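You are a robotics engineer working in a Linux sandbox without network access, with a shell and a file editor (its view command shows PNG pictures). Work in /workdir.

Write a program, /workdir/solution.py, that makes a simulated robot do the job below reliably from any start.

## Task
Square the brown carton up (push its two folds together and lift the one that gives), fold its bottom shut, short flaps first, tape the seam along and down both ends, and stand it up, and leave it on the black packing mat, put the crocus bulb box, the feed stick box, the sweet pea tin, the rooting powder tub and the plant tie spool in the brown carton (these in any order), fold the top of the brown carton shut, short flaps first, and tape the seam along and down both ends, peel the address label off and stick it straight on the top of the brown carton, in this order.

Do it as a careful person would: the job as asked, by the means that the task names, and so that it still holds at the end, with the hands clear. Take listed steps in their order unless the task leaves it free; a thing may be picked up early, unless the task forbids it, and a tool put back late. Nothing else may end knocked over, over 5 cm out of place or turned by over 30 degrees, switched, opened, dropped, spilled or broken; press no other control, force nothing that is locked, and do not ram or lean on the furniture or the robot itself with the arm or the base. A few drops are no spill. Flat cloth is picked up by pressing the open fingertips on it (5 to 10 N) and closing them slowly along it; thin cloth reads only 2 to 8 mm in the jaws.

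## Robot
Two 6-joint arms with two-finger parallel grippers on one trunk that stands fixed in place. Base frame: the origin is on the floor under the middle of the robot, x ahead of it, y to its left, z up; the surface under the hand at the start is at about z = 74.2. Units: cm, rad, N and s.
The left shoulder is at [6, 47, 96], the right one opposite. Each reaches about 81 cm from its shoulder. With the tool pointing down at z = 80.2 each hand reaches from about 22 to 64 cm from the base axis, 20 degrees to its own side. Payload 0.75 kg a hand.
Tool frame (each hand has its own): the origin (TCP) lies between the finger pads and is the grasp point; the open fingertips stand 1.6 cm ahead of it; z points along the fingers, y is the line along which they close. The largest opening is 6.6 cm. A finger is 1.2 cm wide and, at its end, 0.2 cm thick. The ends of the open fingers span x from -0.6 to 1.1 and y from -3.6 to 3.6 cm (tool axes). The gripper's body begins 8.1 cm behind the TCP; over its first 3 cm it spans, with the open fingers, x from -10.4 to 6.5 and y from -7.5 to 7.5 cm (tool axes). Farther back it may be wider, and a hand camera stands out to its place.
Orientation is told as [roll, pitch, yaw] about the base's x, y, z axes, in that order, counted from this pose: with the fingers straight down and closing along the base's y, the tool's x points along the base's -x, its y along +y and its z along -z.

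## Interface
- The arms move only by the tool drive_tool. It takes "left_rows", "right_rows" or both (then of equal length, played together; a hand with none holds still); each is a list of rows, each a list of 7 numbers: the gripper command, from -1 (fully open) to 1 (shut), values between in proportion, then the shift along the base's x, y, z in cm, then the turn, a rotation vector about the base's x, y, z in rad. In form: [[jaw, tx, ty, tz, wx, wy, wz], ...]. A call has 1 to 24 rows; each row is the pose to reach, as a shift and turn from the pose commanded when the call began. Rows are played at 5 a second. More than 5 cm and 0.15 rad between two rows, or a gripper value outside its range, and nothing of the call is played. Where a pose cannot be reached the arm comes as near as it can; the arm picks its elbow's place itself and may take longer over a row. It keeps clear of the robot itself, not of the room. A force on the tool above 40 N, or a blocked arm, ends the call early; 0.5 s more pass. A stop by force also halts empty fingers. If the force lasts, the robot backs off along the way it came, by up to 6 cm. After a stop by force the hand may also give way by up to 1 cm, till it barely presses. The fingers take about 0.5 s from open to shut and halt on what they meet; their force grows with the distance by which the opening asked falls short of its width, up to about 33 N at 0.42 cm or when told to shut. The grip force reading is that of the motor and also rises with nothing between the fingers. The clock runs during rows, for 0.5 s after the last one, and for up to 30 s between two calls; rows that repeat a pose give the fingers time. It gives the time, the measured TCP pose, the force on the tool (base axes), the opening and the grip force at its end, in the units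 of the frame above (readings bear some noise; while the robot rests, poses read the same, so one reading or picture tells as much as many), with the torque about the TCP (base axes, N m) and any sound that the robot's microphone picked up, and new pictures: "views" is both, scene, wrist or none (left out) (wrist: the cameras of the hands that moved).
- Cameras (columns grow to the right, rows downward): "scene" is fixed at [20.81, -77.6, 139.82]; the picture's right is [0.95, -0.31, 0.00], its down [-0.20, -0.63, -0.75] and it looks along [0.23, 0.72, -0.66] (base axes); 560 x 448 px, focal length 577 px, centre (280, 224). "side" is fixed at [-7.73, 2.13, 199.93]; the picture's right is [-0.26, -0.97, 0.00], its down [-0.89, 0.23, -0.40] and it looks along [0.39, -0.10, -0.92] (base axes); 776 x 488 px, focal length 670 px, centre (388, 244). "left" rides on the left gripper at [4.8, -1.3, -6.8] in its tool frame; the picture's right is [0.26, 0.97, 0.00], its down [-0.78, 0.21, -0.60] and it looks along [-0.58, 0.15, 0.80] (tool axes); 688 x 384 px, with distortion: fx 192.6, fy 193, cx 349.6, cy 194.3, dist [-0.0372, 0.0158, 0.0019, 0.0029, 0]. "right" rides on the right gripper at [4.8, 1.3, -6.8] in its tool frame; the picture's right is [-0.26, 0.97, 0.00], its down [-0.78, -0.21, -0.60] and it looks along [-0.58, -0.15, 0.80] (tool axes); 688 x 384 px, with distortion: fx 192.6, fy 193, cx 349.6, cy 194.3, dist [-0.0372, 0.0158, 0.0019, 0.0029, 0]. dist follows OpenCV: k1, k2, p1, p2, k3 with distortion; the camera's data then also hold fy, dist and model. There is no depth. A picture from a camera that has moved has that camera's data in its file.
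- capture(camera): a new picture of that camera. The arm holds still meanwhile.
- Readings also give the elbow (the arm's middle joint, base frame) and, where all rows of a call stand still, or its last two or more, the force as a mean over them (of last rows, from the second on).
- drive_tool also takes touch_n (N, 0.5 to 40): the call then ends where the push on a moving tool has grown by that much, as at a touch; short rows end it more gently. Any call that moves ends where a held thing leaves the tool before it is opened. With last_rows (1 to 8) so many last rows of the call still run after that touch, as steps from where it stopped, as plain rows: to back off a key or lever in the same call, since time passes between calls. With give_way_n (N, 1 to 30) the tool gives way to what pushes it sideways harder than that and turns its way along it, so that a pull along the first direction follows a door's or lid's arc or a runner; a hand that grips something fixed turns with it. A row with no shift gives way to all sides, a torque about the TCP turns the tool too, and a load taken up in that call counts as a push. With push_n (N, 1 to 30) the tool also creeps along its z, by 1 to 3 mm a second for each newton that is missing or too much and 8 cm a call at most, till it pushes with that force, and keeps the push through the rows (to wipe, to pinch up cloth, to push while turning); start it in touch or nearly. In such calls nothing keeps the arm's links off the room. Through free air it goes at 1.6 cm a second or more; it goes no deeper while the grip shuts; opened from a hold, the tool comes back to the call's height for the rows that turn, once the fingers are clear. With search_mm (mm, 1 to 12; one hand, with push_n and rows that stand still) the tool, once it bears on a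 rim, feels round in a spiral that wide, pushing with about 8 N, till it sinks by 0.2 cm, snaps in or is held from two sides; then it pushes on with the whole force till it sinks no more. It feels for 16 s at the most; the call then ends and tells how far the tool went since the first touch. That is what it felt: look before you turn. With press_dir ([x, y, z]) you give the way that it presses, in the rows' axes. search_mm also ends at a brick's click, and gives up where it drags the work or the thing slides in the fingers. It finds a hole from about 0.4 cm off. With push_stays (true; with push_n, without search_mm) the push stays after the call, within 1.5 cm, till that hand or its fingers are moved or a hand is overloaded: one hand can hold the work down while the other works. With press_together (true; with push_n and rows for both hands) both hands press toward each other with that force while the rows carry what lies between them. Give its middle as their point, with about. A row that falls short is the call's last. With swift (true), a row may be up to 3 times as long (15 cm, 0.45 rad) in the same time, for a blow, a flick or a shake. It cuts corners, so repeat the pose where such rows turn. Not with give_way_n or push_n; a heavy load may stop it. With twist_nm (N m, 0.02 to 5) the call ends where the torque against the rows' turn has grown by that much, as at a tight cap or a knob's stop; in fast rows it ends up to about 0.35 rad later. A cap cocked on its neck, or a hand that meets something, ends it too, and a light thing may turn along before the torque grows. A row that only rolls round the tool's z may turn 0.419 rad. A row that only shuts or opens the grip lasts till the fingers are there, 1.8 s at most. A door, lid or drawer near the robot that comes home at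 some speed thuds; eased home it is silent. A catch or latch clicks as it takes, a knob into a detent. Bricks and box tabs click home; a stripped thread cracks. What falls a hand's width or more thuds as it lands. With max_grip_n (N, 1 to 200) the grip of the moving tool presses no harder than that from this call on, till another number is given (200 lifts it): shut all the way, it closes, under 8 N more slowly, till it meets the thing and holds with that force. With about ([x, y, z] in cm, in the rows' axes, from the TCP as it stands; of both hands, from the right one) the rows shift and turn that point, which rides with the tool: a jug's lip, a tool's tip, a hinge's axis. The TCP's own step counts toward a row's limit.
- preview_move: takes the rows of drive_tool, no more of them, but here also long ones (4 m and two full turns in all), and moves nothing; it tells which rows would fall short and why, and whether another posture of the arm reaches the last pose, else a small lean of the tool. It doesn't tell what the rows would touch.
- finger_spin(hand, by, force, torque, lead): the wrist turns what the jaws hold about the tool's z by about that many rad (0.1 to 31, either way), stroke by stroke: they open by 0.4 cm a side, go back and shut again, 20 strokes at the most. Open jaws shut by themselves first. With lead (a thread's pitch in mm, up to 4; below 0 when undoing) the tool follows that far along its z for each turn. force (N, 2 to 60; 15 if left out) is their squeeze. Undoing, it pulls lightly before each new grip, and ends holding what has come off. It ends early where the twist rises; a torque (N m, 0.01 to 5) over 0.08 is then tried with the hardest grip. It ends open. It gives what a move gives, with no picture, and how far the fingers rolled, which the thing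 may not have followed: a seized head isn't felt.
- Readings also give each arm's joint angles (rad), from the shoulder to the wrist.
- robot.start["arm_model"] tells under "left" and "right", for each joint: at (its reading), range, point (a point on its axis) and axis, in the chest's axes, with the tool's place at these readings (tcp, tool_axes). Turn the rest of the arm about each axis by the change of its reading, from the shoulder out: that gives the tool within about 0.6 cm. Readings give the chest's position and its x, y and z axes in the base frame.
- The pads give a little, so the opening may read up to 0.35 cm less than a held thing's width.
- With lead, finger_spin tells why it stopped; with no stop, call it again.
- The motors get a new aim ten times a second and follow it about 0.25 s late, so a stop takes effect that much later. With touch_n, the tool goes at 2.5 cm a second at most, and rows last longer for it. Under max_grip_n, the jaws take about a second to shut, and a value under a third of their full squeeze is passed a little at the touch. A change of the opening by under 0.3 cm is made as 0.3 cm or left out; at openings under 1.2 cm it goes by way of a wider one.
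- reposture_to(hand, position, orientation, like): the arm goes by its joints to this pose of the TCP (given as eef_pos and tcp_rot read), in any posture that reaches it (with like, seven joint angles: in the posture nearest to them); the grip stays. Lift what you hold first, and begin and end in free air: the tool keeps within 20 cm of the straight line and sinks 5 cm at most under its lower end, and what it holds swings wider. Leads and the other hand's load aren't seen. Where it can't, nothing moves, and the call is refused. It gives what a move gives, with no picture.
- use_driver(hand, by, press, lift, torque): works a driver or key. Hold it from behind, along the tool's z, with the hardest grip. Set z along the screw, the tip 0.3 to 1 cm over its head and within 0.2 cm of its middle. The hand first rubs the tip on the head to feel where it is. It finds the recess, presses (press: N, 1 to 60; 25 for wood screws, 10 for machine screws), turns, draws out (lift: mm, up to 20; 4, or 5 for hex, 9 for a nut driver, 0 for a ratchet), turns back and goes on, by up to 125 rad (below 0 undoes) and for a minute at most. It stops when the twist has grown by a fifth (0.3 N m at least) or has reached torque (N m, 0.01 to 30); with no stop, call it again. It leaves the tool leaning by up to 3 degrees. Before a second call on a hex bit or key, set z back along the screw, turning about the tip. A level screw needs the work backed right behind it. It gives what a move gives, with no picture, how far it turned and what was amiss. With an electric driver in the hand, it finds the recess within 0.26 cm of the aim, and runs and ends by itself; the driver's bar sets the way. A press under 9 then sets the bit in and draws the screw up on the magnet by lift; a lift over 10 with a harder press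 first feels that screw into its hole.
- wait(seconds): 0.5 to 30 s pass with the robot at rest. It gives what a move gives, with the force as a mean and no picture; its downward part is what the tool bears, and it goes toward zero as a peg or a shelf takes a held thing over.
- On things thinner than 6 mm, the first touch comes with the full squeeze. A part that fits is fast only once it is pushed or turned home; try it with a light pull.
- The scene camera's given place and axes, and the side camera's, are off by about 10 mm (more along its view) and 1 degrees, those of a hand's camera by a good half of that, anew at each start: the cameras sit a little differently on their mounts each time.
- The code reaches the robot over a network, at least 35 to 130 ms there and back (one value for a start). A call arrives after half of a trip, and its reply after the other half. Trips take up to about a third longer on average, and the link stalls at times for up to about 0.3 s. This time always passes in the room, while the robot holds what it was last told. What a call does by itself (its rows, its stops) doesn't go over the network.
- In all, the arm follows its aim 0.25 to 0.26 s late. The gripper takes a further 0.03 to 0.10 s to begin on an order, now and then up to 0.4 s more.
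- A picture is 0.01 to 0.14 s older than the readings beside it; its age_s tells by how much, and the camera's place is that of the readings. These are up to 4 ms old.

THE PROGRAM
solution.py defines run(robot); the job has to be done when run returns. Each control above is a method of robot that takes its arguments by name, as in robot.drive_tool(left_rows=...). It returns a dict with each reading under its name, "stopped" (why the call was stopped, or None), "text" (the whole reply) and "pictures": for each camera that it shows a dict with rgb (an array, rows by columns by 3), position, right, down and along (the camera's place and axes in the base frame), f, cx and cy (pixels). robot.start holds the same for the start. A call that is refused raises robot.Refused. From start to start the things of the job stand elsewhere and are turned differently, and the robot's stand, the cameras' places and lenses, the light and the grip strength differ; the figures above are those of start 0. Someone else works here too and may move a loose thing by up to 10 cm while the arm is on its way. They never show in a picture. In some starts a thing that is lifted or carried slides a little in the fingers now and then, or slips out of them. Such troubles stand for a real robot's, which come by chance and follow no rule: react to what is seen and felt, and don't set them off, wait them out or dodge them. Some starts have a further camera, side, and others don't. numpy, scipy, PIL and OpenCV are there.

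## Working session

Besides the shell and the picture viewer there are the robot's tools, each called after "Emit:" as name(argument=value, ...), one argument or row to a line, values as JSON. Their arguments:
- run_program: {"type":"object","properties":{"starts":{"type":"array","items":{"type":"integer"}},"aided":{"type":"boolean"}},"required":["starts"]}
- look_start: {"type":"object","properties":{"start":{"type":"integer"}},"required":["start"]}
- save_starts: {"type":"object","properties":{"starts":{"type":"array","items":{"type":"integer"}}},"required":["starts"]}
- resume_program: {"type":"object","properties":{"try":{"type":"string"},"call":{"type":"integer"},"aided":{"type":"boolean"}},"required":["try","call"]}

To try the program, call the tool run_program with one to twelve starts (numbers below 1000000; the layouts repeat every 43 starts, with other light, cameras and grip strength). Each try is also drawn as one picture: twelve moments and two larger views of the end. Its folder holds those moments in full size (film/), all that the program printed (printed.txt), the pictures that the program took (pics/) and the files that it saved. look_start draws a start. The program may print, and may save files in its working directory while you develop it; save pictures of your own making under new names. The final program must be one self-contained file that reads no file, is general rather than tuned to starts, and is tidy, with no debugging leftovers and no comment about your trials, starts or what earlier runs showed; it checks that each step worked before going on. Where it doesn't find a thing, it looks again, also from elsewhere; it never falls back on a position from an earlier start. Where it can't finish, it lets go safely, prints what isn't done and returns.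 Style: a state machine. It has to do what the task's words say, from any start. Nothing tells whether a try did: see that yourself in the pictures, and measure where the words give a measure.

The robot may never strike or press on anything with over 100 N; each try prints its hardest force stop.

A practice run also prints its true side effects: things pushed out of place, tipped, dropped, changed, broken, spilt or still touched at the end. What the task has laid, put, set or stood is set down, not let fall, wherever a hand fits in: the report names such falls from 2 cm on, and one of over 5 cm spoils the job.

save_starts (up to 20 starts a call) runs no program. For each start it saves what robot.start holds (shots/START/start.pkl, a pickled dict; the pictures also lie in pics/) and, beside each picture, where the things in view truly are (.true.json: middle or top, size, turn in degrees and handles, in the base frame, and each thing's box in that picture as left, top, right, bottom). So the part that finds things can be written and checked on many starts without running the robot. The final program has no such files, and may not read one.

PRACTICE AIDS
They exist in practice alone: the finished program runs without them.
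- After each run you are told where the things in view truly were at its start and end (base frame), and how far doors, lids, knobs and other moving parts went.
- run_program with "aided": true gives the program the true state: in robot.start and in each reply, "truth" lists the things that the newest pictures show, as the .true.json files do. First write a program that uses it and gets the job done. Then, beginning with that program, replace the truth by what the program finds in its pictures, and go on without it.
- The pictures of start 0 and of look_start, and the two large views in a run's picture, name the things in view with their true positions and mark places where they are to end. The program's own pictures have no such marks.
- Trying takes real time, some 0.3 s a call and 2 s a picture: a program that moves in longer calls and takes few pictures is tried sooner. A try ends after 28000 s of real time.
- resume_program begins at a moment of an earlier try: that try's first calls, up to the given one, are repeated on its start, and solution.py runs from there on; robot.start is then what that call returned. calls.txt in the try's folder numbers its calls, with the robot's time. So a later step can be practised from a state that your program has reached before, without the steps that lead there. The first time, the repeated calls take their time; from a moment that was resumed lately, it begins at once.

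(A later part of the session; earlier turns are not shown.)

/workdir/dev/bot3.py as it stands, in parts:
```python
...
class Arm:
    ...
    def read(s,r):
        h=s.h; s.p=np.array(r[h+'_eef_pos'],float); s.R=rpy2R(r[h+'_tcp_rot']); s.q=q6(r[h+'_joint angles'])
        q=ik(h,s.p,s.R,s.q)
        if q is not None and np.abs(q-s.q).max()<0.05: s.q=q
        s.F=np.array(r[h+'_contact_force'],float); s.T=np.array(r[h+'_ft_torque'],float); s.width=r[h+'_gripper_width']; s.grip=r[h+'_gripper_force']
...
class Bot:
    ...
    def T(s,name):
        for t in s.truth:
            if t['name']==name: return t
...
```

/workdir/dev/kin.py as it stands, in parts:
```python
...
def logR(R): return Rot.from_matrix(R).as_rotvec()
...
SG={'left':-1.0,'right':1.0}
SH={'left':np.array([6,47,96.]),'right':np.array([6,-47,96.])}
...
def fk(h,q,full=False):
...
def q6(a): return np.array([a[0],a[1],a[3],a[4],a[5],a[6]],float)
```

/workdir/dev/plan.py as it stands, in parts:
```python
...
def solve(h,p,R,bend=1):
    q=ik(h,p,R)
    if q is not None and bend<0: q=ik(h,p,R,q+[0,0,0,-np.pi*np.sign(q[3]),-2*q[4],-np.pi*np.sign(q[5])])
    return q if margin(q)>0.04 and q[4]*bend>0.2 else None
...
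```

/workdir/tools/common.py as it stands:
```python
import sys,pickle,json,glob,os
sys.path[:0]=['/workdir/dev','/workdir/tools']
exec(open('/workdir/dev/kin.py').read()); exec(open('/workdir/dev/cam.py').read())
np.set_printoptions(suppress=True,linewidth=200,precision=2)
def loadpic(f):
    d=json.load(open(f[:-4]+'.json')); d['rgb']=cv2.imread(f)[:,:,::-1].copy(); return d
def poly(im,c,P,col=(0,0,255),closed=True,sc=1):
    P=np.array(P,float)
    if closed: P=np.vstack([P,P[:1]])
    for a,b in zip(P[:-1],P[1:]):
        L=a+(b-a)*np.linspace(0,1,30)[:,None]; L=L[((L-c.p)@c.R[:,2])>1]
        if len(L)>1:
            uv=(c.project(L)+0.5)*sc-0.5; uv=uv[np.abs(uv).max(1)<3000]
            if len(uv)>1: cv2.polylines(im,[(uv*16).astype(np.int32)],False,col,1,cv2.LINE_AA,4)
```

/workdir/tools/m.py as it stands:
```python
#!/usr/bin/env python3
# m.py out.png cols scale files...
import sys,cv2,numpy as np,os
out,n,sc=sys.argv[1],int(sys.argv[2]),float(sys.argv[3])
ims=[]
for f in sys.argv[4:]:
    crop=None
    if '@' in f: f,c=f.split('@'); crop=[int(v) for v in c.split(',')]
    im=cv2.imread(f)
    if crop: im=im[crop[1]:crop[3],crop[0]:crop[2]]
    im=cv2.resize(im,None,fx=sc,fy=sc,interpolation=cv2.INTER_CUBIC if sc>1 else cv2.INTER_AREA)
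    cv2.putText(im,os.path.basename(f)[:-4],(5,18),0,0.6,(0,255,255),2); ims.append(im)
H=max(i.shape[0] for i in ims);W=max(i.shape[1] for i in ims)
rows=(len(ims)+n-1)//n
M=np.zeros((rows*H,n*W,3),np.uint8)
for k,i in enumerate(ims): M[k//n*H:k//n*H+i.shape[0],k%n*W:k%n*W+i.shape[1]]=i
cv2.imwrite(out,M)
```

```bash
cd /workdir && cat > cal/a2.py <<'E'
exec(open('/workdir/cal/sfm.py').read())
views,P,R,Xp,e,H,obs=pickle.load(open('/workdir/cal/a1.pkl','rb'))
L=pickle.load(open('/workdir/runs/005_start0/log.pkl','rb'))
Z=np.array([0,0,1.])
prev=[]
for k,(cmd,r) in enumerate(L):
    for h in r['pictures']:
        prev.append(q6(L[max(k-1,0)][1][h+'_joint angles']) if h in SG else None)
def torques(h,q):
    p,F,ax,pt=fk(h,q,True); w=pt[3]
    def tq(c,k): t=(np.cross(c-pt,-Z)*ax).sum(1); t[k:]=0; return t
    return np.array([tq(pt[2],2),tq(w,3),tq(w+10*F[:,2],6),tq(w+10*F[:,0],6)])/30
def cols(k,terms):
    h,p,Rc,q=views[k]; _,F,ax,pt=fk(h,q,True); J=np.vstack([np.cross(ax,p-pt).T,ax.T]); G=torques(h,q); out={}
    tg=np.array([1.5,1.0,1.0,0.05])@G
    for j in range(6):
        out[h,'dq',j]=J[:,j]
        if 'flex' in terms and j: out[h,'flex',j]=J[:,j]*tg[j]
        if 'dir' in terms: out[h,'dir',j]=J[:,j]*np.sign(q[j]-prev[k][j])
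        if 'sgn' in terms and j>2: out[h,'sgn',j]=J[:,j]*np.tanh(tg[j]/0.02)
        if 'gain' in terms: out[h,'gain',j]=J[:,j]*(q[j]-[.5,0,1.8,0,1,0][j])
    for j in range(3):
        out[h,'mt',j]=np.r_[F[:,j],0,0,0]; out[h,'mr',j]=np.r_[0,0,0,F[:,j]]
        if 'base' in terms:
            a=np.eye(3)[j]; out[h,'bt',j]=np.r_[a,0,0,0]; out[h,'br',j]=np.r_[np.cross(a,p-SH[h]),a]
        a=np.eye(3)[j]; out['g','t',j]=np.r_[a,0,0,0]; out['g','r',j]=np.r_[np.cross(a,p-[38,-10,74]),a]
    out['g','s',0]=np.r_[p-[38,-10,74],0,0,0]
    return out
ks=[k for k,v in enumerate(views) if v[3] is not None]
for terms in ([],['flex'],['flex','sgn'],['flex','dir'],['flex','gain'],['flex','base'],['flex','sgn','dir','gain']):
    C=[cols(k,terms) for k in ks]; names=sorted({n for c in C for n in c}); w=np.array([1,1,1,25,25,25.])
    A=np.vstack([np.array([c.get(n,np.zeros(6)) for n in names]).T*w[:,None] for c in C]); y=np.concatenate([np.r_[P[k]-views[k][1],logR(R[k]@views[k][2].T)]*w for k in ks])
    pri=np.array([{'mt':0.4,'mr':0.008,'bt':0.5,'br':0.02,'t':9,'r':1,'s':1}.get(n[1],0.05) for n in names])
    x=np.linalg.solve(A.T@A/0.1**2+np.diag(1/pri**2),A.T@y/0.1**2); r=(y-A@x).reshape(-1,6)/w
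    print(terms,'rms mm',10*r[:,:3].std(0),'deg',np.degrees(r[:,3:].std(0)))
    for g in sorted({n[:2] for n in names}): print('     ',g,np.array([x[i] for i,n in enumerate(names) if n[:2]==g])*(1 if g[1] in('mt','bt','t') else 57.3))
E
python3 cal/a2.py
```

```text
[] rms mm [0.45 0.38 0.72] deg [0.11 0.14 0.07]
      ('g', 'r') [-0.48  1.58 -0.26]
      ('g', 's') [-2.11]
      ('g', 't') [-0.92 -0.64  0.48]
      ('left', 'dq') [ 0.48 -0.31 -0.19 -2.99  0.62  0.27]
      ('left', 'mr') [-0.01  0.32 -0.07]
      ('left', 'mt') [ 0.52  0.43 -0.8 ]
      ('right', 'dq') [ 0.83 -0.33 -0.06 -0.88 -1.97 -1.57]
      ('right', 'mr') [ 0.05 -0.58 -0.04]
      ('right', 'mt') [ 0.54  0.1  -0.64]
['flex'] rms mm [0.44 0.4  0.64] deg [0.09 0.11 0.07]
      ('g', 'r') [-0.47  1.59 -0.3 ]
      ('g', 's') [-2.08]
      ('g', 't') [-0.96 -0.65  0.55]
      ('left', 'dq') [ 0.44 -0.23 -0.1  -2.89  0.64  0.27]
      ('left', 'flex') [-0.02 -0.05  1.43  1.03  0.1 ]
      ('left', 'mr') [ 0.05  0.27 -0.07]
      ('left', 'mt') [ 0.52  0.42 -0.73]
      ('right', 'dq') [ 0.87  0.02 -0.78 -0.94 -2.11 -1.58]
      ('right', 'flex') [-0.08  0.38 -0.41 -0.36  0.08]
      ('right', 'mr') [ 0.02 -0.58 -0.03]
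      ('right', 'mt') [ 0.54  0.09 -0.64]
['flex', 'sgn'] rms mm [0.43 0.39 0.65] deg [0.09 0.12 0.07]
      ('g', 'r') [-0.47  1.58 -0.3 ]
      ('g', 's') [-2.09]
      ('g', 't') [-0.95 -0.66  0.56]
      ('left', 'dq') [ 0.43 -0.24 -0.05 -2.89  0.64  0.27]
      ('left', 'flex') [-0.02 -0.07  1.37  1.59  0.02]
      ('left', 'mr') [ 0.06  0.27 -0.07]
      ('left', 'mt') [ 0.52  0.42 -0.73]
      ('left', 'sgn') [ 0.01 -0.06  0.03]
      ('right', 'dq') [ 0.88  0.02 -0.77 -0.94 -2.12 -1.57]
      ('right', 'flex') [-0.08  0.38 -0.44 -0.33 -0.03]
      ('right', 'mr') [ 0.02 -0.58 -0.03]
      ('right', 'mt') [ 0.54  0.09 -0.64]
      ('right', 'sgn') [ 0.   -0.    0.05]
['flex', 'dir'] rms mm [0.43 0.36 0.61] deg [0.09 0.1  0.07]
      ('g', 'r') [-0.48  1.59 -0.29]
      ('g', 's') [-2.06]
      ('g', 't') [-0.97 -0.65  0.54]
      ('left', 'dir') [-0.03 -0.02 -0.03 -0.06 -0.05 -0.03]
      ('left', 'dq') [ 0.44 -0.21 -0.14 -2.92  0.64  0.25]
      ('left', 'flex') [-0.01 -0.05  1.34  0.92 -0.15]
      ('left', 'mr') [ 0.05  0.26 -0.07]
      ('left', 'mt') [ 0.52  0.42 -0.73]
      ('right', 'dir') [ 0.   -0.01  0.02 -0.04 -0.02 -0.07]
      ('right', 'dq') [ 0.86 -0.01 -0.82 -0.97 -2.09 -1.57]
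      ('right', 'flex') [-0.07  0.4  -0.7  -0.49 -0.19]
      ('right', 'mr') [ 0.03 -0.59 -0.03]
      ('right', 'mt') [ 0.54  0.09 -0.62]
['flex', 'gain'] rms mm [0.44 0.38 0.61] deg [0.09 0.12 0.06]
      ('g', 'r') [-0.5   1.56 -0.3 ]
      ('g', 's') [-2.08]
      ('g', 't') [-0.93 -0.68  0.54]
      ('left', 'dq') [ 0.46 -0.54  0.31 -2.88  0.64  0.28]
      ('left', 'flex') [ 0.12 -0.25  0.73  0.9  -0.38]
      ('left', 'gain') [-0.08 -0.65 -0.21 -0.19 -0.12 -0.07]
      ('left', 'mr') [ 0.04  0.27 -0.07]
      ('left', 'mt') [ 0.53  0.43 -0.77]
      ('right', 'dq') [ 0.88 -0.37 -0.92 -0.89 -2.   -1.59]
      ('right', 'flex') [ 0.05  0.41 -0.31 -0.33 -0.15]
      ('right', 'gain') [ 0.14 -0.12  0.25 -0.06 -0.   -0.05]
      ('right', 'mr') [ 0.03 -0.58 -0.03]
      ('right', 'mt') [ 0.54  0.09 -0.57]
['flex', 'base'] rms mm [0.41 0.39 0.57] deg [0.06 0.1  0.07]
      ('g', 'r') [-0.36  1.5  -0.1 ]
      ('g', 's') [-2.03]
      ('g', 't') [-0.86 -0.49  0.56]
      ('left', 'br') [ 0.13  0.59 -0.08]
      ('left', 'bt') [ 0.    0.02 -0.01]
      ('left', 'dq') [ 0.5  -0.34 -0.5  -3.05  0.69  0.23]
      ('left', 'flex') [-0.07  0.04  0.54  0.93  0.38]
      ('left', 'mr') [ 0.03  0.21 -0.06]
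      ('left', 'mt') [ 0.51  0.41 -0.68]
      ('right', 'br') [-0.05 -0.59  0.1 ]
      ('right', 'bt') [-0.   -0.02  0.01]
      ('right', 'dq') [ 0.63  0.16 -0.16 -0.69 -2.09 -1.56]
      ('right', 'flex') [-0.03  0.2   0.83  0.02 -0.02]
      ('right', 'mr') [-0.01 -0.53 -0.03]
      ('right', 'mt') [ 0.54  0.09 -0.64]
['flex', 'sgn', 'dir', 'gain'] rms mm [0.42 0.36 0.58] deg [0.09 0.1  0.07]
      ('g', 'r') [-0.5   1.58 -0.26]
      ('g', 's') [-2.1]
      ('g', 't') [-0.94 -0.65  0.53]
      ('left', 'dir') [-0.03 -0.02 -0.03 -0.06 -0.04 -0.01]
      ('left', 'dq') [ 0.44 -0.67  0.14 -2.91  0.71  0.21]
      ('left', 'flex') [ 0.15 -0.21  0.61  1.5   0.  ]
      ('left', 'gain') [-0.01 -0.6  -0.09 -0.2  -0.1  -0.08]
      ('left', 'mr') [ 0.05  0.26 -0.07]
      ('left', 'mt') [ 0.52  0.43 -0.76]
      ('left', 'sgn') [ 0.03 -0.07 -0.26]
      ('right', 'dir') [-0.01 -0.01  0.02 -0.04 -0.01 -0.1 ]
      ('right', 'dq') [ 0.86 -0.47 -0.89 -0.96 -1.98 -1.56]
      ('right', 'flex') [ 0.06  0.42 -0.77 -0.16 -0.02]
      ('right', 'gain') [ 0.29 -0.11  0.24 -0.08  0.01  0.02]
      ('right', 'mr') [ 0.01 -0.59 -0.03]
      ('right', 'mt') [ 0.53  0.09 -0.57]
      ('right', 'sgn') [-0.   -0.03 -0.14]
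```

```bash
cd /workdir && python3 - <<'E'
import json,glob,pickle,numpy as np
np.set_printoptions(suppress=True,linewidth=200,precision=1)
S=set()
for s in range(40):
    if s==25: continue
    st=pickle.load(open('/workdir/shots/%d/start.pkl'%s,'rb'))
    T={}
    for f in glob.glob('/workdir/shots/%d/pics/*.true.json'%s):
        d=json.load(open(f)); d=d if isinstance(d,list) else d.get('things',d)
        for t in d: T[t['name']]=t
    m=T['black packing mat']; mm=np.array(m['top'])
    rel=lambda n:T.get(n) and tuple(np.round(np.array(T[n]['centre'])-mm,1).tolist())
    S.add((tuple(st['chest position']),m['top'][2],m['yaw'],tuple(m['size']),rel('hanging planter'),rel('leaflet')))
    if s<14 or abs(st['left_eef_pos'][1])>30 or abs(st['right_eef_pos'][1])>40: print(s,np.array(st['left_eef_pos']),np.degrees(st['left_tcp_rot']),np.array(st['right_eef_pos']),np.degrees(st['right_tcp_rot']),sorted(st['pictures']))
for x in S: print(x)
print(sorted({n for n in T}))
E
cat tools/rect.py
```

```text
0 [34.2  8.7 98.4] [ 1.1  0.8 -0.2] [ 36.  -21.3 104. ] [-0.8  0.8  0.1] ['left', 'right', 'scene', 'side']
1 [ 31.2  16.8 105.5] [ 1.   0.8 -0.2] [ 27.8  -7.8 103.7] [-0.9  0.6  0.4] ['left', 'right', 'scene', 'side']
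2 [ 28.2   6.7 104.2] [ 1.1  0.6 -0.1] [ 36.2 -20.8  96.9] [-0.8  0.9  0.2] ['left', 'right', 'scene', 'side']
3 [39.3 22.6 99.1] [ 0.7  1.1 -0.2] [34.2 -8.6 98.4] [-1.   0.8  0.3] ['left', 'right', 'scene', 'side']
4 [ 28.2   6.6 104.3] [ 1.1  0.6 -0.2] [ 38.6 -24.9  99.2] [-0.7  1.   0.2] ['left', 'right', 'scene', 'side']
5 [33.4 11.4 99.3] [ 1.1  0.8 -0.1] [ 36.7 -19.9 101.3] [-0.8  0.9  0.3] ['left', 'right', 'scene', 'side']
6 [ 34.5   7.4 100.4] [ 1.1  0.8 -0.2] [ 31.2 -16.7 106.8] [-0.9  0.7  0.2] ['left', 'right', 'scene', 'side']
7 [ 32.2  14.8 104.2] [ 1.   0.8 -0.1] [ 39.  -14.6  97.1] [-0.9  0.9  0.3] ['left', 'right', 'scene', 'side']
8 [40.2 23.2 98.4] [ 0.7  1.  -0.1] [ 28.2  -6.2 106.2] [-1.1  0.7  0.4] ['left', 'right', 'scene', 'side']
9 [ 31.3  16.4 107.5] [ 1.   0.8 -0.2] [ 33.7 -10.2 100.4] [-1.   0.7  0.3] ['left', 'right', 'scene', 'side']
10 [ 32.4  14.2 100.9] [ 1.   0.8 -0.2] [ 31.2 -16.6 105.9] [-0.9  0.8  0.2] ['left', 'right', 'scene', 'side']
11 [ 42.5  30.9 105.6] [0.6 1.1 0. ] [ 34.4  -7.7 101.5] [-1.1  0.8  0.3] ['left', 'right', 'scene', 'side']
12 [ 34.4   7.9 103.8] [ 1.1  0.9 -0.3] [ 31.5 -16.1 106.3] [-0.9  0.7  0.2] ['left', 'right', 'scene', 'side']
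13 [ 36.6  20.1 103.1] [ 0.9  0.9 -0.2] [ 28.   -6.9 103.4] [-1.   0.6  0.3] ['left', 'right', 'scene', 'side']
14 [34.3 69.6 98. ] [-0.8  1.2  0.1] [ 32.7 -13.2 105.8] [-0.9  0.7  0.3] ['left', 'right', 'scene', 'side']
16 [ 31.2  16.6 107. ] [ 0.8  0.8 -0.2] [ 36.  -67.5 106.7] [ 0.8  1.4 -0.2] ['left', 'right', 'scene', 'side']
22 [ 36.1  67.1 103.2] [-0.8  1.3  0.1] [ 36.  -21.2 101.8] [-0.8  0.9  0.2] ['left', 'right', 'scene', 'side']
30 [ 36.8  19.7 102.9] [ 0.8  0.9 -0.2] [ 35.4 -68.2 101.6] [ 0.8  1.3 -0.1] ['left', 'right', 'scene', 'side']
37 [ 32.8  71.3 105.3] [-0.2  0.4  0.1] [ 36.8 -19.8 100.7] [-0.8  0.9  0.3] ['left', 'right', 'scene', 'side']
39 [ 36.8  19.8 101.3] [ 0.8  0.9 -0.1] [ 32.8 -71.3  97.9] [ 1.   1.2 -0.2] ['left', 'right', 'scene', 'side']
((0.01, 0.02, 96.0), 74.2, 90.0, (44.0, 30.0), (18.5, 48.0, 46.9), None)
((0.01, 0.0, 96.02), 74.2, 90.0, (44.0, 30.0), None, None)
((-0.0, 0.0, 96.0), 74.2, 90.0, (44.0, 30.0), None, None)
((-0.0, -0.0, 96.01), 74.2, 90.0, (44.0, 30.0), None, None)
((0.01, -0.0, 96.01), 74.2, 90.0, (44.0, 30.0), None, None)
((-0.01, -0.0, 96.01), 74.2, 90.0, (44.0, 30.0), None, None)
((0.0, -0.01, 96.0), 74.2, 90.0, (44.0, 30.0), (18.5, 48.0, 46.9), None)
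((-0.01, 0.01, 96.01), 74.2, 90.0, (44.0, 30.0), None, None)
((0.02, 0.0, 96.0), 74.2, 90.0, (44.0, 30.0), None, None)
((-0.01, 0.01, 96.02), 74.2, 90.0, (44.0, 30.0), (18.5, 48.0, 46.9), None)
((-0.01, 0.01, 95.99), 74.2, 90.0, (44.0, 30.0), (18.5, 48.0, 46.9), None)
((-0.01, -0.02, 95.98), 74.2, 90.0, (44.0, 30.0), None, None)
((-0.0, -0.01, 95.99), 74.2, 90.0, (44.0, 30.0), (18.5, 48.0, 46.9), None)
((-0.01, -0.01, 96.01), 74.2, 90.0, (44.0, 30.0), (18.5, 48.0, 46.9), None)
((0.01, 0.02, 95.99), 74.2, 90.0, (44.0, 30.0), None, None)
((0.01, 0.0, 95.99), 74.2, 90.0, (44.0, 30.0), None, None)
((-0.0, -0.02, 95.98), 74.2, 90.0, (44.0, 30.0), None, None)
((-0.01, -0.0, 96.02), 74.2, 90.0, (44.0, 30.0), None, None)
((0.01, 0.01, 95.99), 74.2, 90.0, (44.0, 30.0), None, None)
((0.02, 0.02, 96.01), 74.2, 90.0, (44.0, 30.0), None, None)
((0.01, -0.01, 95.99), 74.2, 90.0, (44.0, 30.0), (18.5, 48.0, 46.9), None)
((0.0, 0.0, 96.01), 74.2, 90.0, (44.0, 30.0), (18.5, 48.0, 46.9), None)
((0.0, -0.01, 95.99), 74.2, 90.0, (44.0, 30.0), None, None)
((0.0, 0.02, 95.99), 74.2, 90.0, (44.0, 30.0), (18.5, 48.0, 46.9), None)
((0.01, -0.0, 96.01), 74.2, 90.0, (44.0, 30.0), (18.5, 48.0, 46.9), None)
((-0.01, -0.01, 96.0), 74.2, 90.0, (44.0, 30.0), None, None)
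((-0.01, 0.0, 96.01), 74.2, 90.0, (44.0, 30.0), (18.5, 48.0, 46.9), None)
((0.01, -0.01, 96.0), 74.2, 90.0, (44.0, 30.0), (18.5, 48.0, 46.9), None)
((-0.02, -0.0, 96.01), 74.2, 90.0, (44.0, 30.0), (18.5, 48.0, 46.9), None)
((-0.01, 0.0, 95.99), 74.2, 90.0, (44.0, 30.0), None, None)
((-0.01, -0.0, 96.0), 74.2, 90.0, (44.0, 30.0), (18.5, 48.0, 46.9), None)
['address label', 'black packing mat', 'brown carton', 'brown carton inside', 'brown carton left bottom flap', 'brown carton left top flap', 'brown carton left wall', 'cream windowsill pot', 'crocus bulb box', 'feed stick box', 'hanging planter', 'plant tie spool', 'rooting powder tub', 'slate windowsill pot', 'sweet pea tin', 'terracotta windowsill pot']
# rect.py out x0 x1 y0 y1 pxPerCm cols file:z ...   top view, x to the right, y up
exec(open('/workdir/tools/common.py').read())
out=sys.argv[1]; x0,x1,y0,y1,s=map(float,sys.argv[2:7]); n=int(sys.argv[7]); ims=[]
for a in sys.argv[8:]:
    f,z=a.split(':'); c=Cam(loadpic(f))
    xs=np.arange(x0,x1,1/s); ys=np.arange(y1,y0,-1/s); G=np.stack([*np.meshgrid(xs,ys),np.full((len(ys),len(xs)),float(z))],-1)
    uv=c.project(G).astype(np.float32); im=cv2.remap(c.rgb[:,:,::-1].copy(),uv[...,0],uv[...,1],cv2.INTER_CUBIC)
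    st=2 if s<40 else 1
    for x in range(int(np.ceil(x0)),int(x1)+1):
        if x%st==0:
            cv2.putText(im,str(x),(int((x-x0)*s)-8,im.shape[0]-4),0,0.4,(255,255,0))
            for y in range(int(np.ceil(y0)),int(y1)+1):
                if y%st==0: cv2.circle(im,(int((x-x0)*s),int((y1-y)*s)),1,(255,0,0),-1); cv2.putText(im,str(y),(2,int((y1-y)*s)+4),0,0.4,(255,255,0))
    cv2.putText(im,os.path.basename(f)[:-4]+' z'+z,(30,15),0,0.5,(0,255,255)); ims.append(im)
while len(ims)%n: ims.append(ims[0]*0)
cv2.imwrite(out,np.vstack([np.hstack(ims[i:i+n]) for i in range(0,len(ims),n)]))
```

```bash
cd /workdir && python3 tools/m.py tmp/a.png 8 0.45 $(for s in $(seq 0 39); do ls shots/$s/pics/*scene.png 2>/dev/null; done)
```

```text
(no output)
```

View /workdir/tmp/a.png

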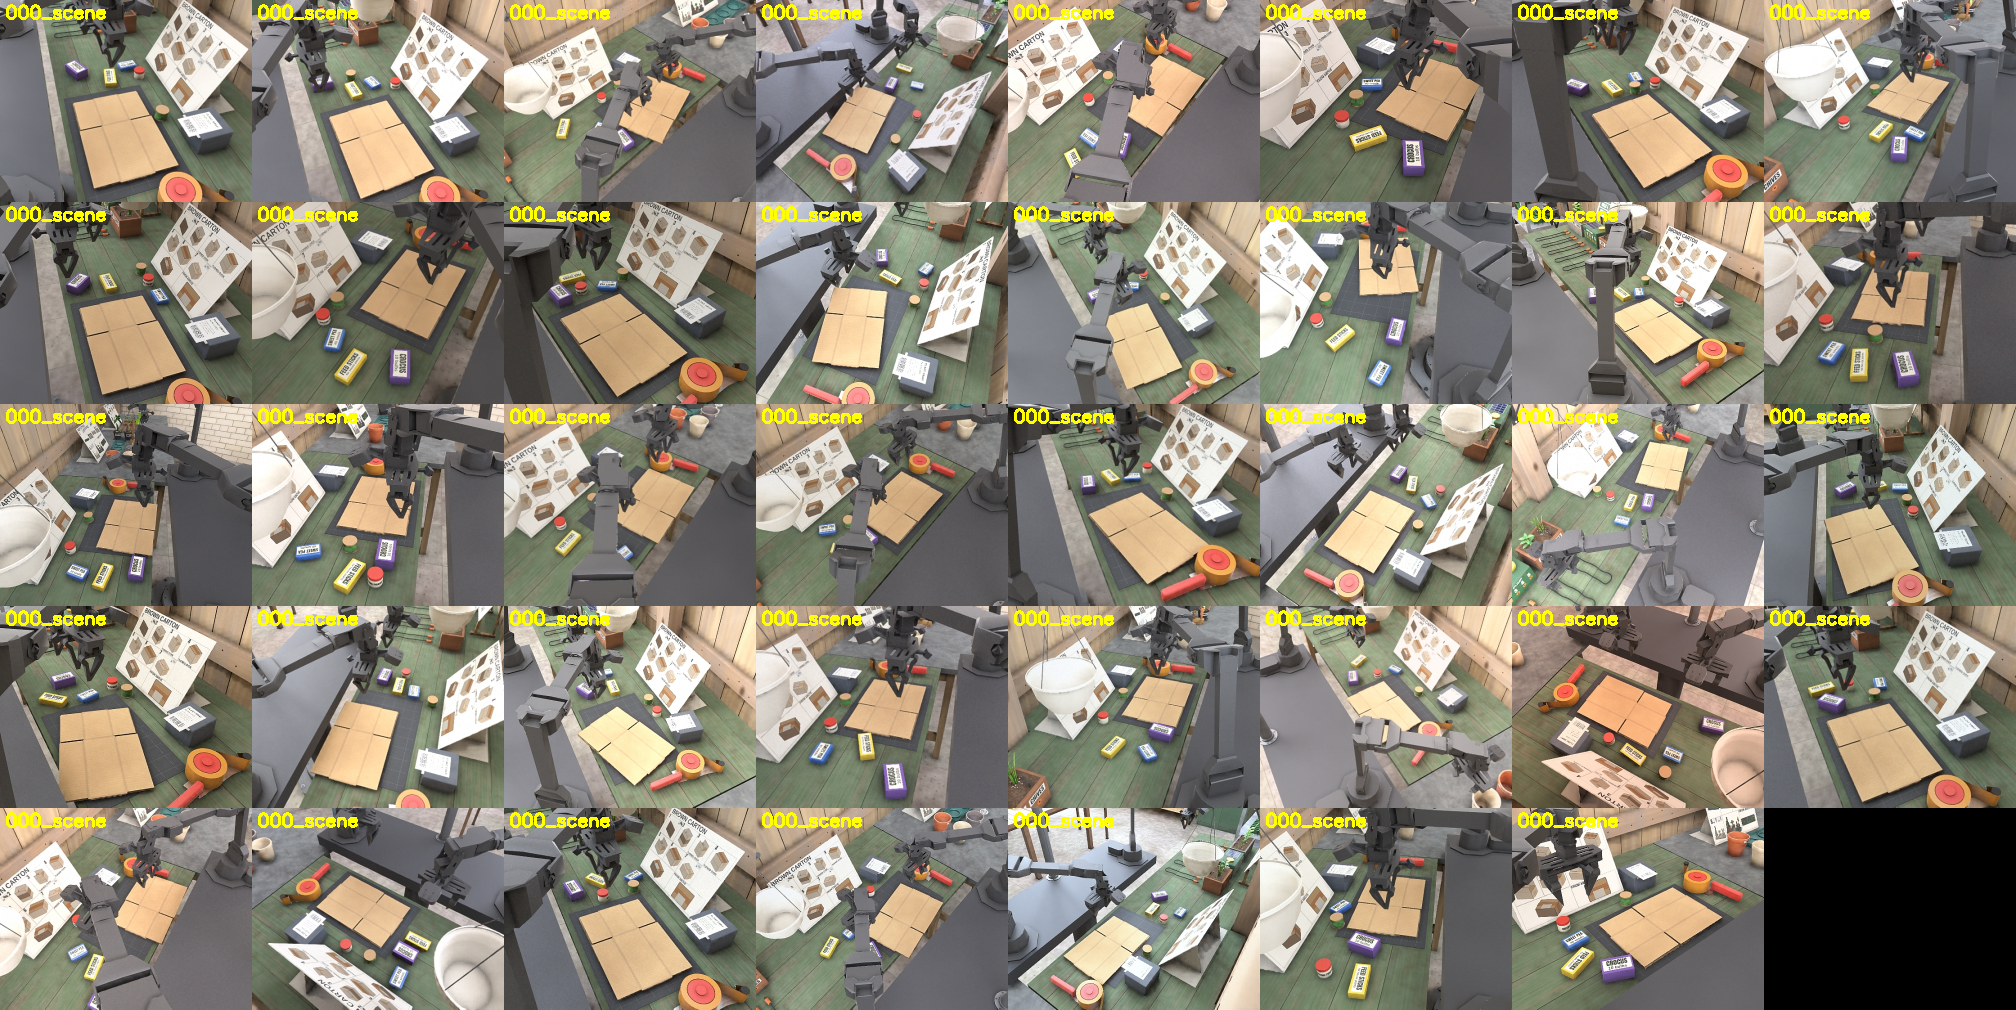

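```bash
cd /workdir; ls; ls dev tools cal; cat mk; wc -l dev/*.py | tail -70; cat dev/kin.py dev/cam.py
```

```text
__pycache__
cal
dev
mk
pics
runs
shots
solution.py
start0
tmp
tools
cal:
a1.pkl
a1.py
a2.py
sfm.py

dev:
base0.py
bot0.py
bot1.py
bot2.py
bot3.py
cam.py
e1.py
e10.py
e11.py
e12.py
e13.py
e14.py
e15.py
e16.py
e17.py
e18.py
e19.py
e2.py
e20.py
e21.py
e22.py
e23.py
e24.py
e25.py
e26.py
e27.py
e28.py
e29.py
e3.py
e30.py
e31.py
e32.py
e33.py
e34.py
e35.py
e36.py
e37.py
e38.py
e39.py
e4.py
e40.py
e41.py
e42.py
e43.py
e44.py
e45.py
e46.py
e47.py
e48.py
e49.py
e5.py
e6.py
e7.py
e8.py
e9.py
fl.py
gun.py
kin.py
lb.py
ov.py
plan.py
sq.py
tp.py
wrap.py

tools:
common.py
dq.py
dry.py
fitb.py
fitc.py
fric.py
fric2.py
fric3.py
last.sh
ld.py
m.py
mont.py
plot.py
rect.py
st.py
stiff.py
summ.py
summ2.py
#!/usr/bin/env python3
# mk [-r RUN CALL] files...   builds solution.py; with -r the arm state after that call is put in
import sys,pickle,base64,os,py_compile,glob
os.chdir('/workdir'); a=sys.argv[1:]; res='None'
if a[0]=='-r':
    run=glob.glob('runs/%s*'%a[1])[0]; S=pickle.load(open(run+'/states.pkl','rb')); n=int(a[2]); a=a[3:]
    res=repr(base64.b64encode(S[n]).decode())
src=''.join(open(f).read() for f in ['dev/kin.py','dev/cam.py','dev/bot3.py','dev/plan.py']+a)
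src+='\nRESUME=%s\n'%res+open('dev/wrap.py').read()
open('solution.py','w').write(src); py_compile.compile('solution.py',doraise=True)
   38 dev/base0.py
   72 dev/bot0.py
   85 dev/bot1.py
  113 dev/bot2.py
  144 dev/bot3.py
   17 dev/cam.py
   20 dev/e1.py
   17 dev/e10.py
   20 dev/e11.py
   21 dev/e12.py
   12 dev/e13.py
   27 dev/e14.py
    7 dev/e15.py
   13 dev/e16.py
   12 dev/e17.py
   20 dev/e18.py
   12 dev/e19.py
   23 dev/e2.py
    8 dev/e20.py
   21 dev/e21.py
    2 dev/e22.py
    7 dev/e23.py
    9 dev/e24.py
   20 dev/e25.py
   11 dev/e26.py
   23 dev/e27.py
   23 dev/e28.py
    9 dev/e29.py
   32 dev/e3.py
   33 dev/e30.py
   11 dev/e31.py
    6 dev/e32.py
   10 dev/e33.py
   12 dev/e34.py
   11 dev/e35.py
   17 dev/e36.py
    6 dev/e37.py
   21 dev/e38.py
   14 dev/e39.py
   30 dev/e4.py
   14 dev/e40.py
    8 dev/e41.py
    8 dev/e42.py
   23 dev/e43.py
   10 dev/e44.py
   12 dev/e45.py
    8 dev/e46.py
   13 dev/e47.py
   10 dev/e48.py
   17 dev/e49.py
   18 dev/e5.py
   38 dev/e6.py
   18 dev/e7.py
   15 dev/e8.py
   21 dev/e9.py
   66 dev/fl.py
   40 dev/gun.py
   48 dev/kin.py
   13 dev/lb.py
   58 dev/ov.py
   96 dev/plan.py
   52 dev/sq.py
   11 dev/tp.py
   13 dev/wrap.py
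 1639 total
import numpy as np, cv2
from scipy.spatial.transform import Rotation as Rot
R0 = np.diag([-1.0, 1.0, -1.0])
def rpy2R(r): return Rot.from_euler('xyz', r).as_matrix() @ R0
def R2rpy(R): return Rot.from_matrix(R @ R0).as_euler('xyz')
def rotv(v): return cv2.Rodrigues(np.asarray(v,float))[0]
def logR(R): return Rot.from_matrix(R).as_rotvec()
def unit(v):
    v=np.asarray(v,float); return v/np.linalg.norm(v)
def frame(z, x):
    z=unit(z); x=np.asarray(x,float); x=unit(x-z*(x@z)); return np.column_stack([x,np.cross(z,x),z])
def Rx(a): c,s=np.cos(a),np.sin(a); return np.array([[1,0,0],[0,c,-s],[0,s,c]])
def Ry(a): c,s=np.cos(a),np.sin(a); return np.array([[c,0,s],[0,1,0],[-s,0,c]])
def Rz(a): c,s=np.cos(a),np.sin(a); return np.array([[c,-s,0],[s,c,0],[0,0,1]])
SG={'left':-1.0,'right':1.0}
SH={'left':np.array([6,47,96.]),'right':np.array([6,-47,96.])}
UP=np.array([5.955,0,30.]); FORE=30.0; HAND=19.98
LIM=np.array([[-3.054,3.054],[-1.815,1.2217],[0.035,3.1067],[-3.054,3.054],[-1.8326,2.199],[-3.054,3.054]])
def fk(h,q,full=False):
    s=SG[h]
    A=Rz(s*q[0]); B=A@Ry(q[1]); e=SH[h]+B@UP
    C=B@Ry(q[2]); w=e+C[:,2]*FORE
    D=C@Rz(s*q[3]); E=D@Ry(q[4]); F=E@Rz(s*q[5])
    p=w+F[:,2]*HAND
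    if full:
        ax=np.array([[0,0,s],A[:,1],A[:,1],s*C[:,2],D[:,1],s*F[:,2]]); pt=np.array([SH[h],SH[h],e,w,w,w])
        return p,F,ax,pt
    return p,F
def jac(h,q):
    p,F,ax,pt=fk(h,q,True)
    return np.vstack([np.cross(ax,p-pt).T,ax.T])
def ik(h,p,R,near=None):
    s=SG[h]; w=p-R[:,2]*HAND-SH[h]
    q0=np.arctan2(w[1],w[0]); r=np.hypot(w[0],w[1]); d=np.hypot(r,w[2]); L=np.linalg.norm(UP); off=np.arctan2(UP[0],UP[2])
    c=(d*d-L*L-FORE**2)/(2*L*FORE)
    if abs(c)>1: return None
    b=np.arccos(c); a=np.arctan2(r,w[2])-np.arctan2(FORE*np.sin(b),L+FORE*np.cos(b))
    q1=a-off; q2=b+off
    M=(Rz(q0)@Ry(q1+q2)).T@R
    q4=np.arccos(np.clip(M[2,2],-1,1)); q3=np.arctan2(M[1,2],M[0,2]); q5=np.arctan2(M[2,1],-M[2,0])
    wrap=lambda x:(x+np.pi)%(2*np.pi)-np.pi
    S=[np.array([s*q0,q1,q2,s*q3,q4,s*q5]),np.array([s*q0,q1,q2,s*wrap(q3+np.pi),-q4,s*wrap(q5+np.pi)])]
    if near is None: return S[0]
    for q in S:
        for i in (3,5): q[i]=near[i]+wrap(q[i]-near[i])
    return min(S,key=lambda q:np.abs(q-near).sum())
def margin(q): return -9 if q is None else min((q-LIM[:,0]).min(),(LIM[:,1]-q).min())
def q6(a): return np.array([a[0],a[1],a[3],a[4],a[5],a[6]],float)
class Cam:
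    def __init__(s,pic):
        s.rgb=pic.get('rgb'); s.p=np.array(pic['position'],float)
        U,_,V=np.linalg.svd(np.column_stack([pic['right'],pic['down'],pic['along']])); s.R=U@V
        s.f=np.array([pic['f'],pic.get('fy',pic['f'])],float); s.c=np.array([pic['cx'],pic['cy']],float)
        s.dist=np.array(pic.get('dist',np.zeros(5)),float)
    def project(s,P):
        Q=(np.asarray(P,float)-s.p)@s.R; z=np.maximum(Q[...,2],1e-3); x,y=Q[...,0]/z,Q[...,1]/z
        k1,k2,p1,p2,k3=s.dist; r=np.minimum(x*x+y*y,9); g=1+r*(k1+r*(k2+r*k3))
        return np.stack([x*g+2*p1*x*y+p2*(r+2*x*x),y*g+p1*(r+2*y*y)+2*p2*x*y],-1)*s.f+s.c-0.5
    def ray(s,uv):
        uv=np.asarray(uv,float); K=np.array([[s.f[0],0,s.c[0]-.5],[0,s.f[1],s.c[1]-.5],[0,0,1]])
        n=cv2.undistortPointsIter(uv.reshape(-1,1,2),K,s.dist,None,None,(3,40,1e-6)).reshape(-1,2)
        d=np.c_[n,np.ones(len(n))]@s.R.T
        return (d/np.linalg.norm(d,axis=1,keepdims=True)).reshape(uv.shape[:-1]+(3,))
    def on_plane(s,uv,z):
        d=s.ray(uv); return s.p+d*((z-s.p[2])/d[...,2:3])
```

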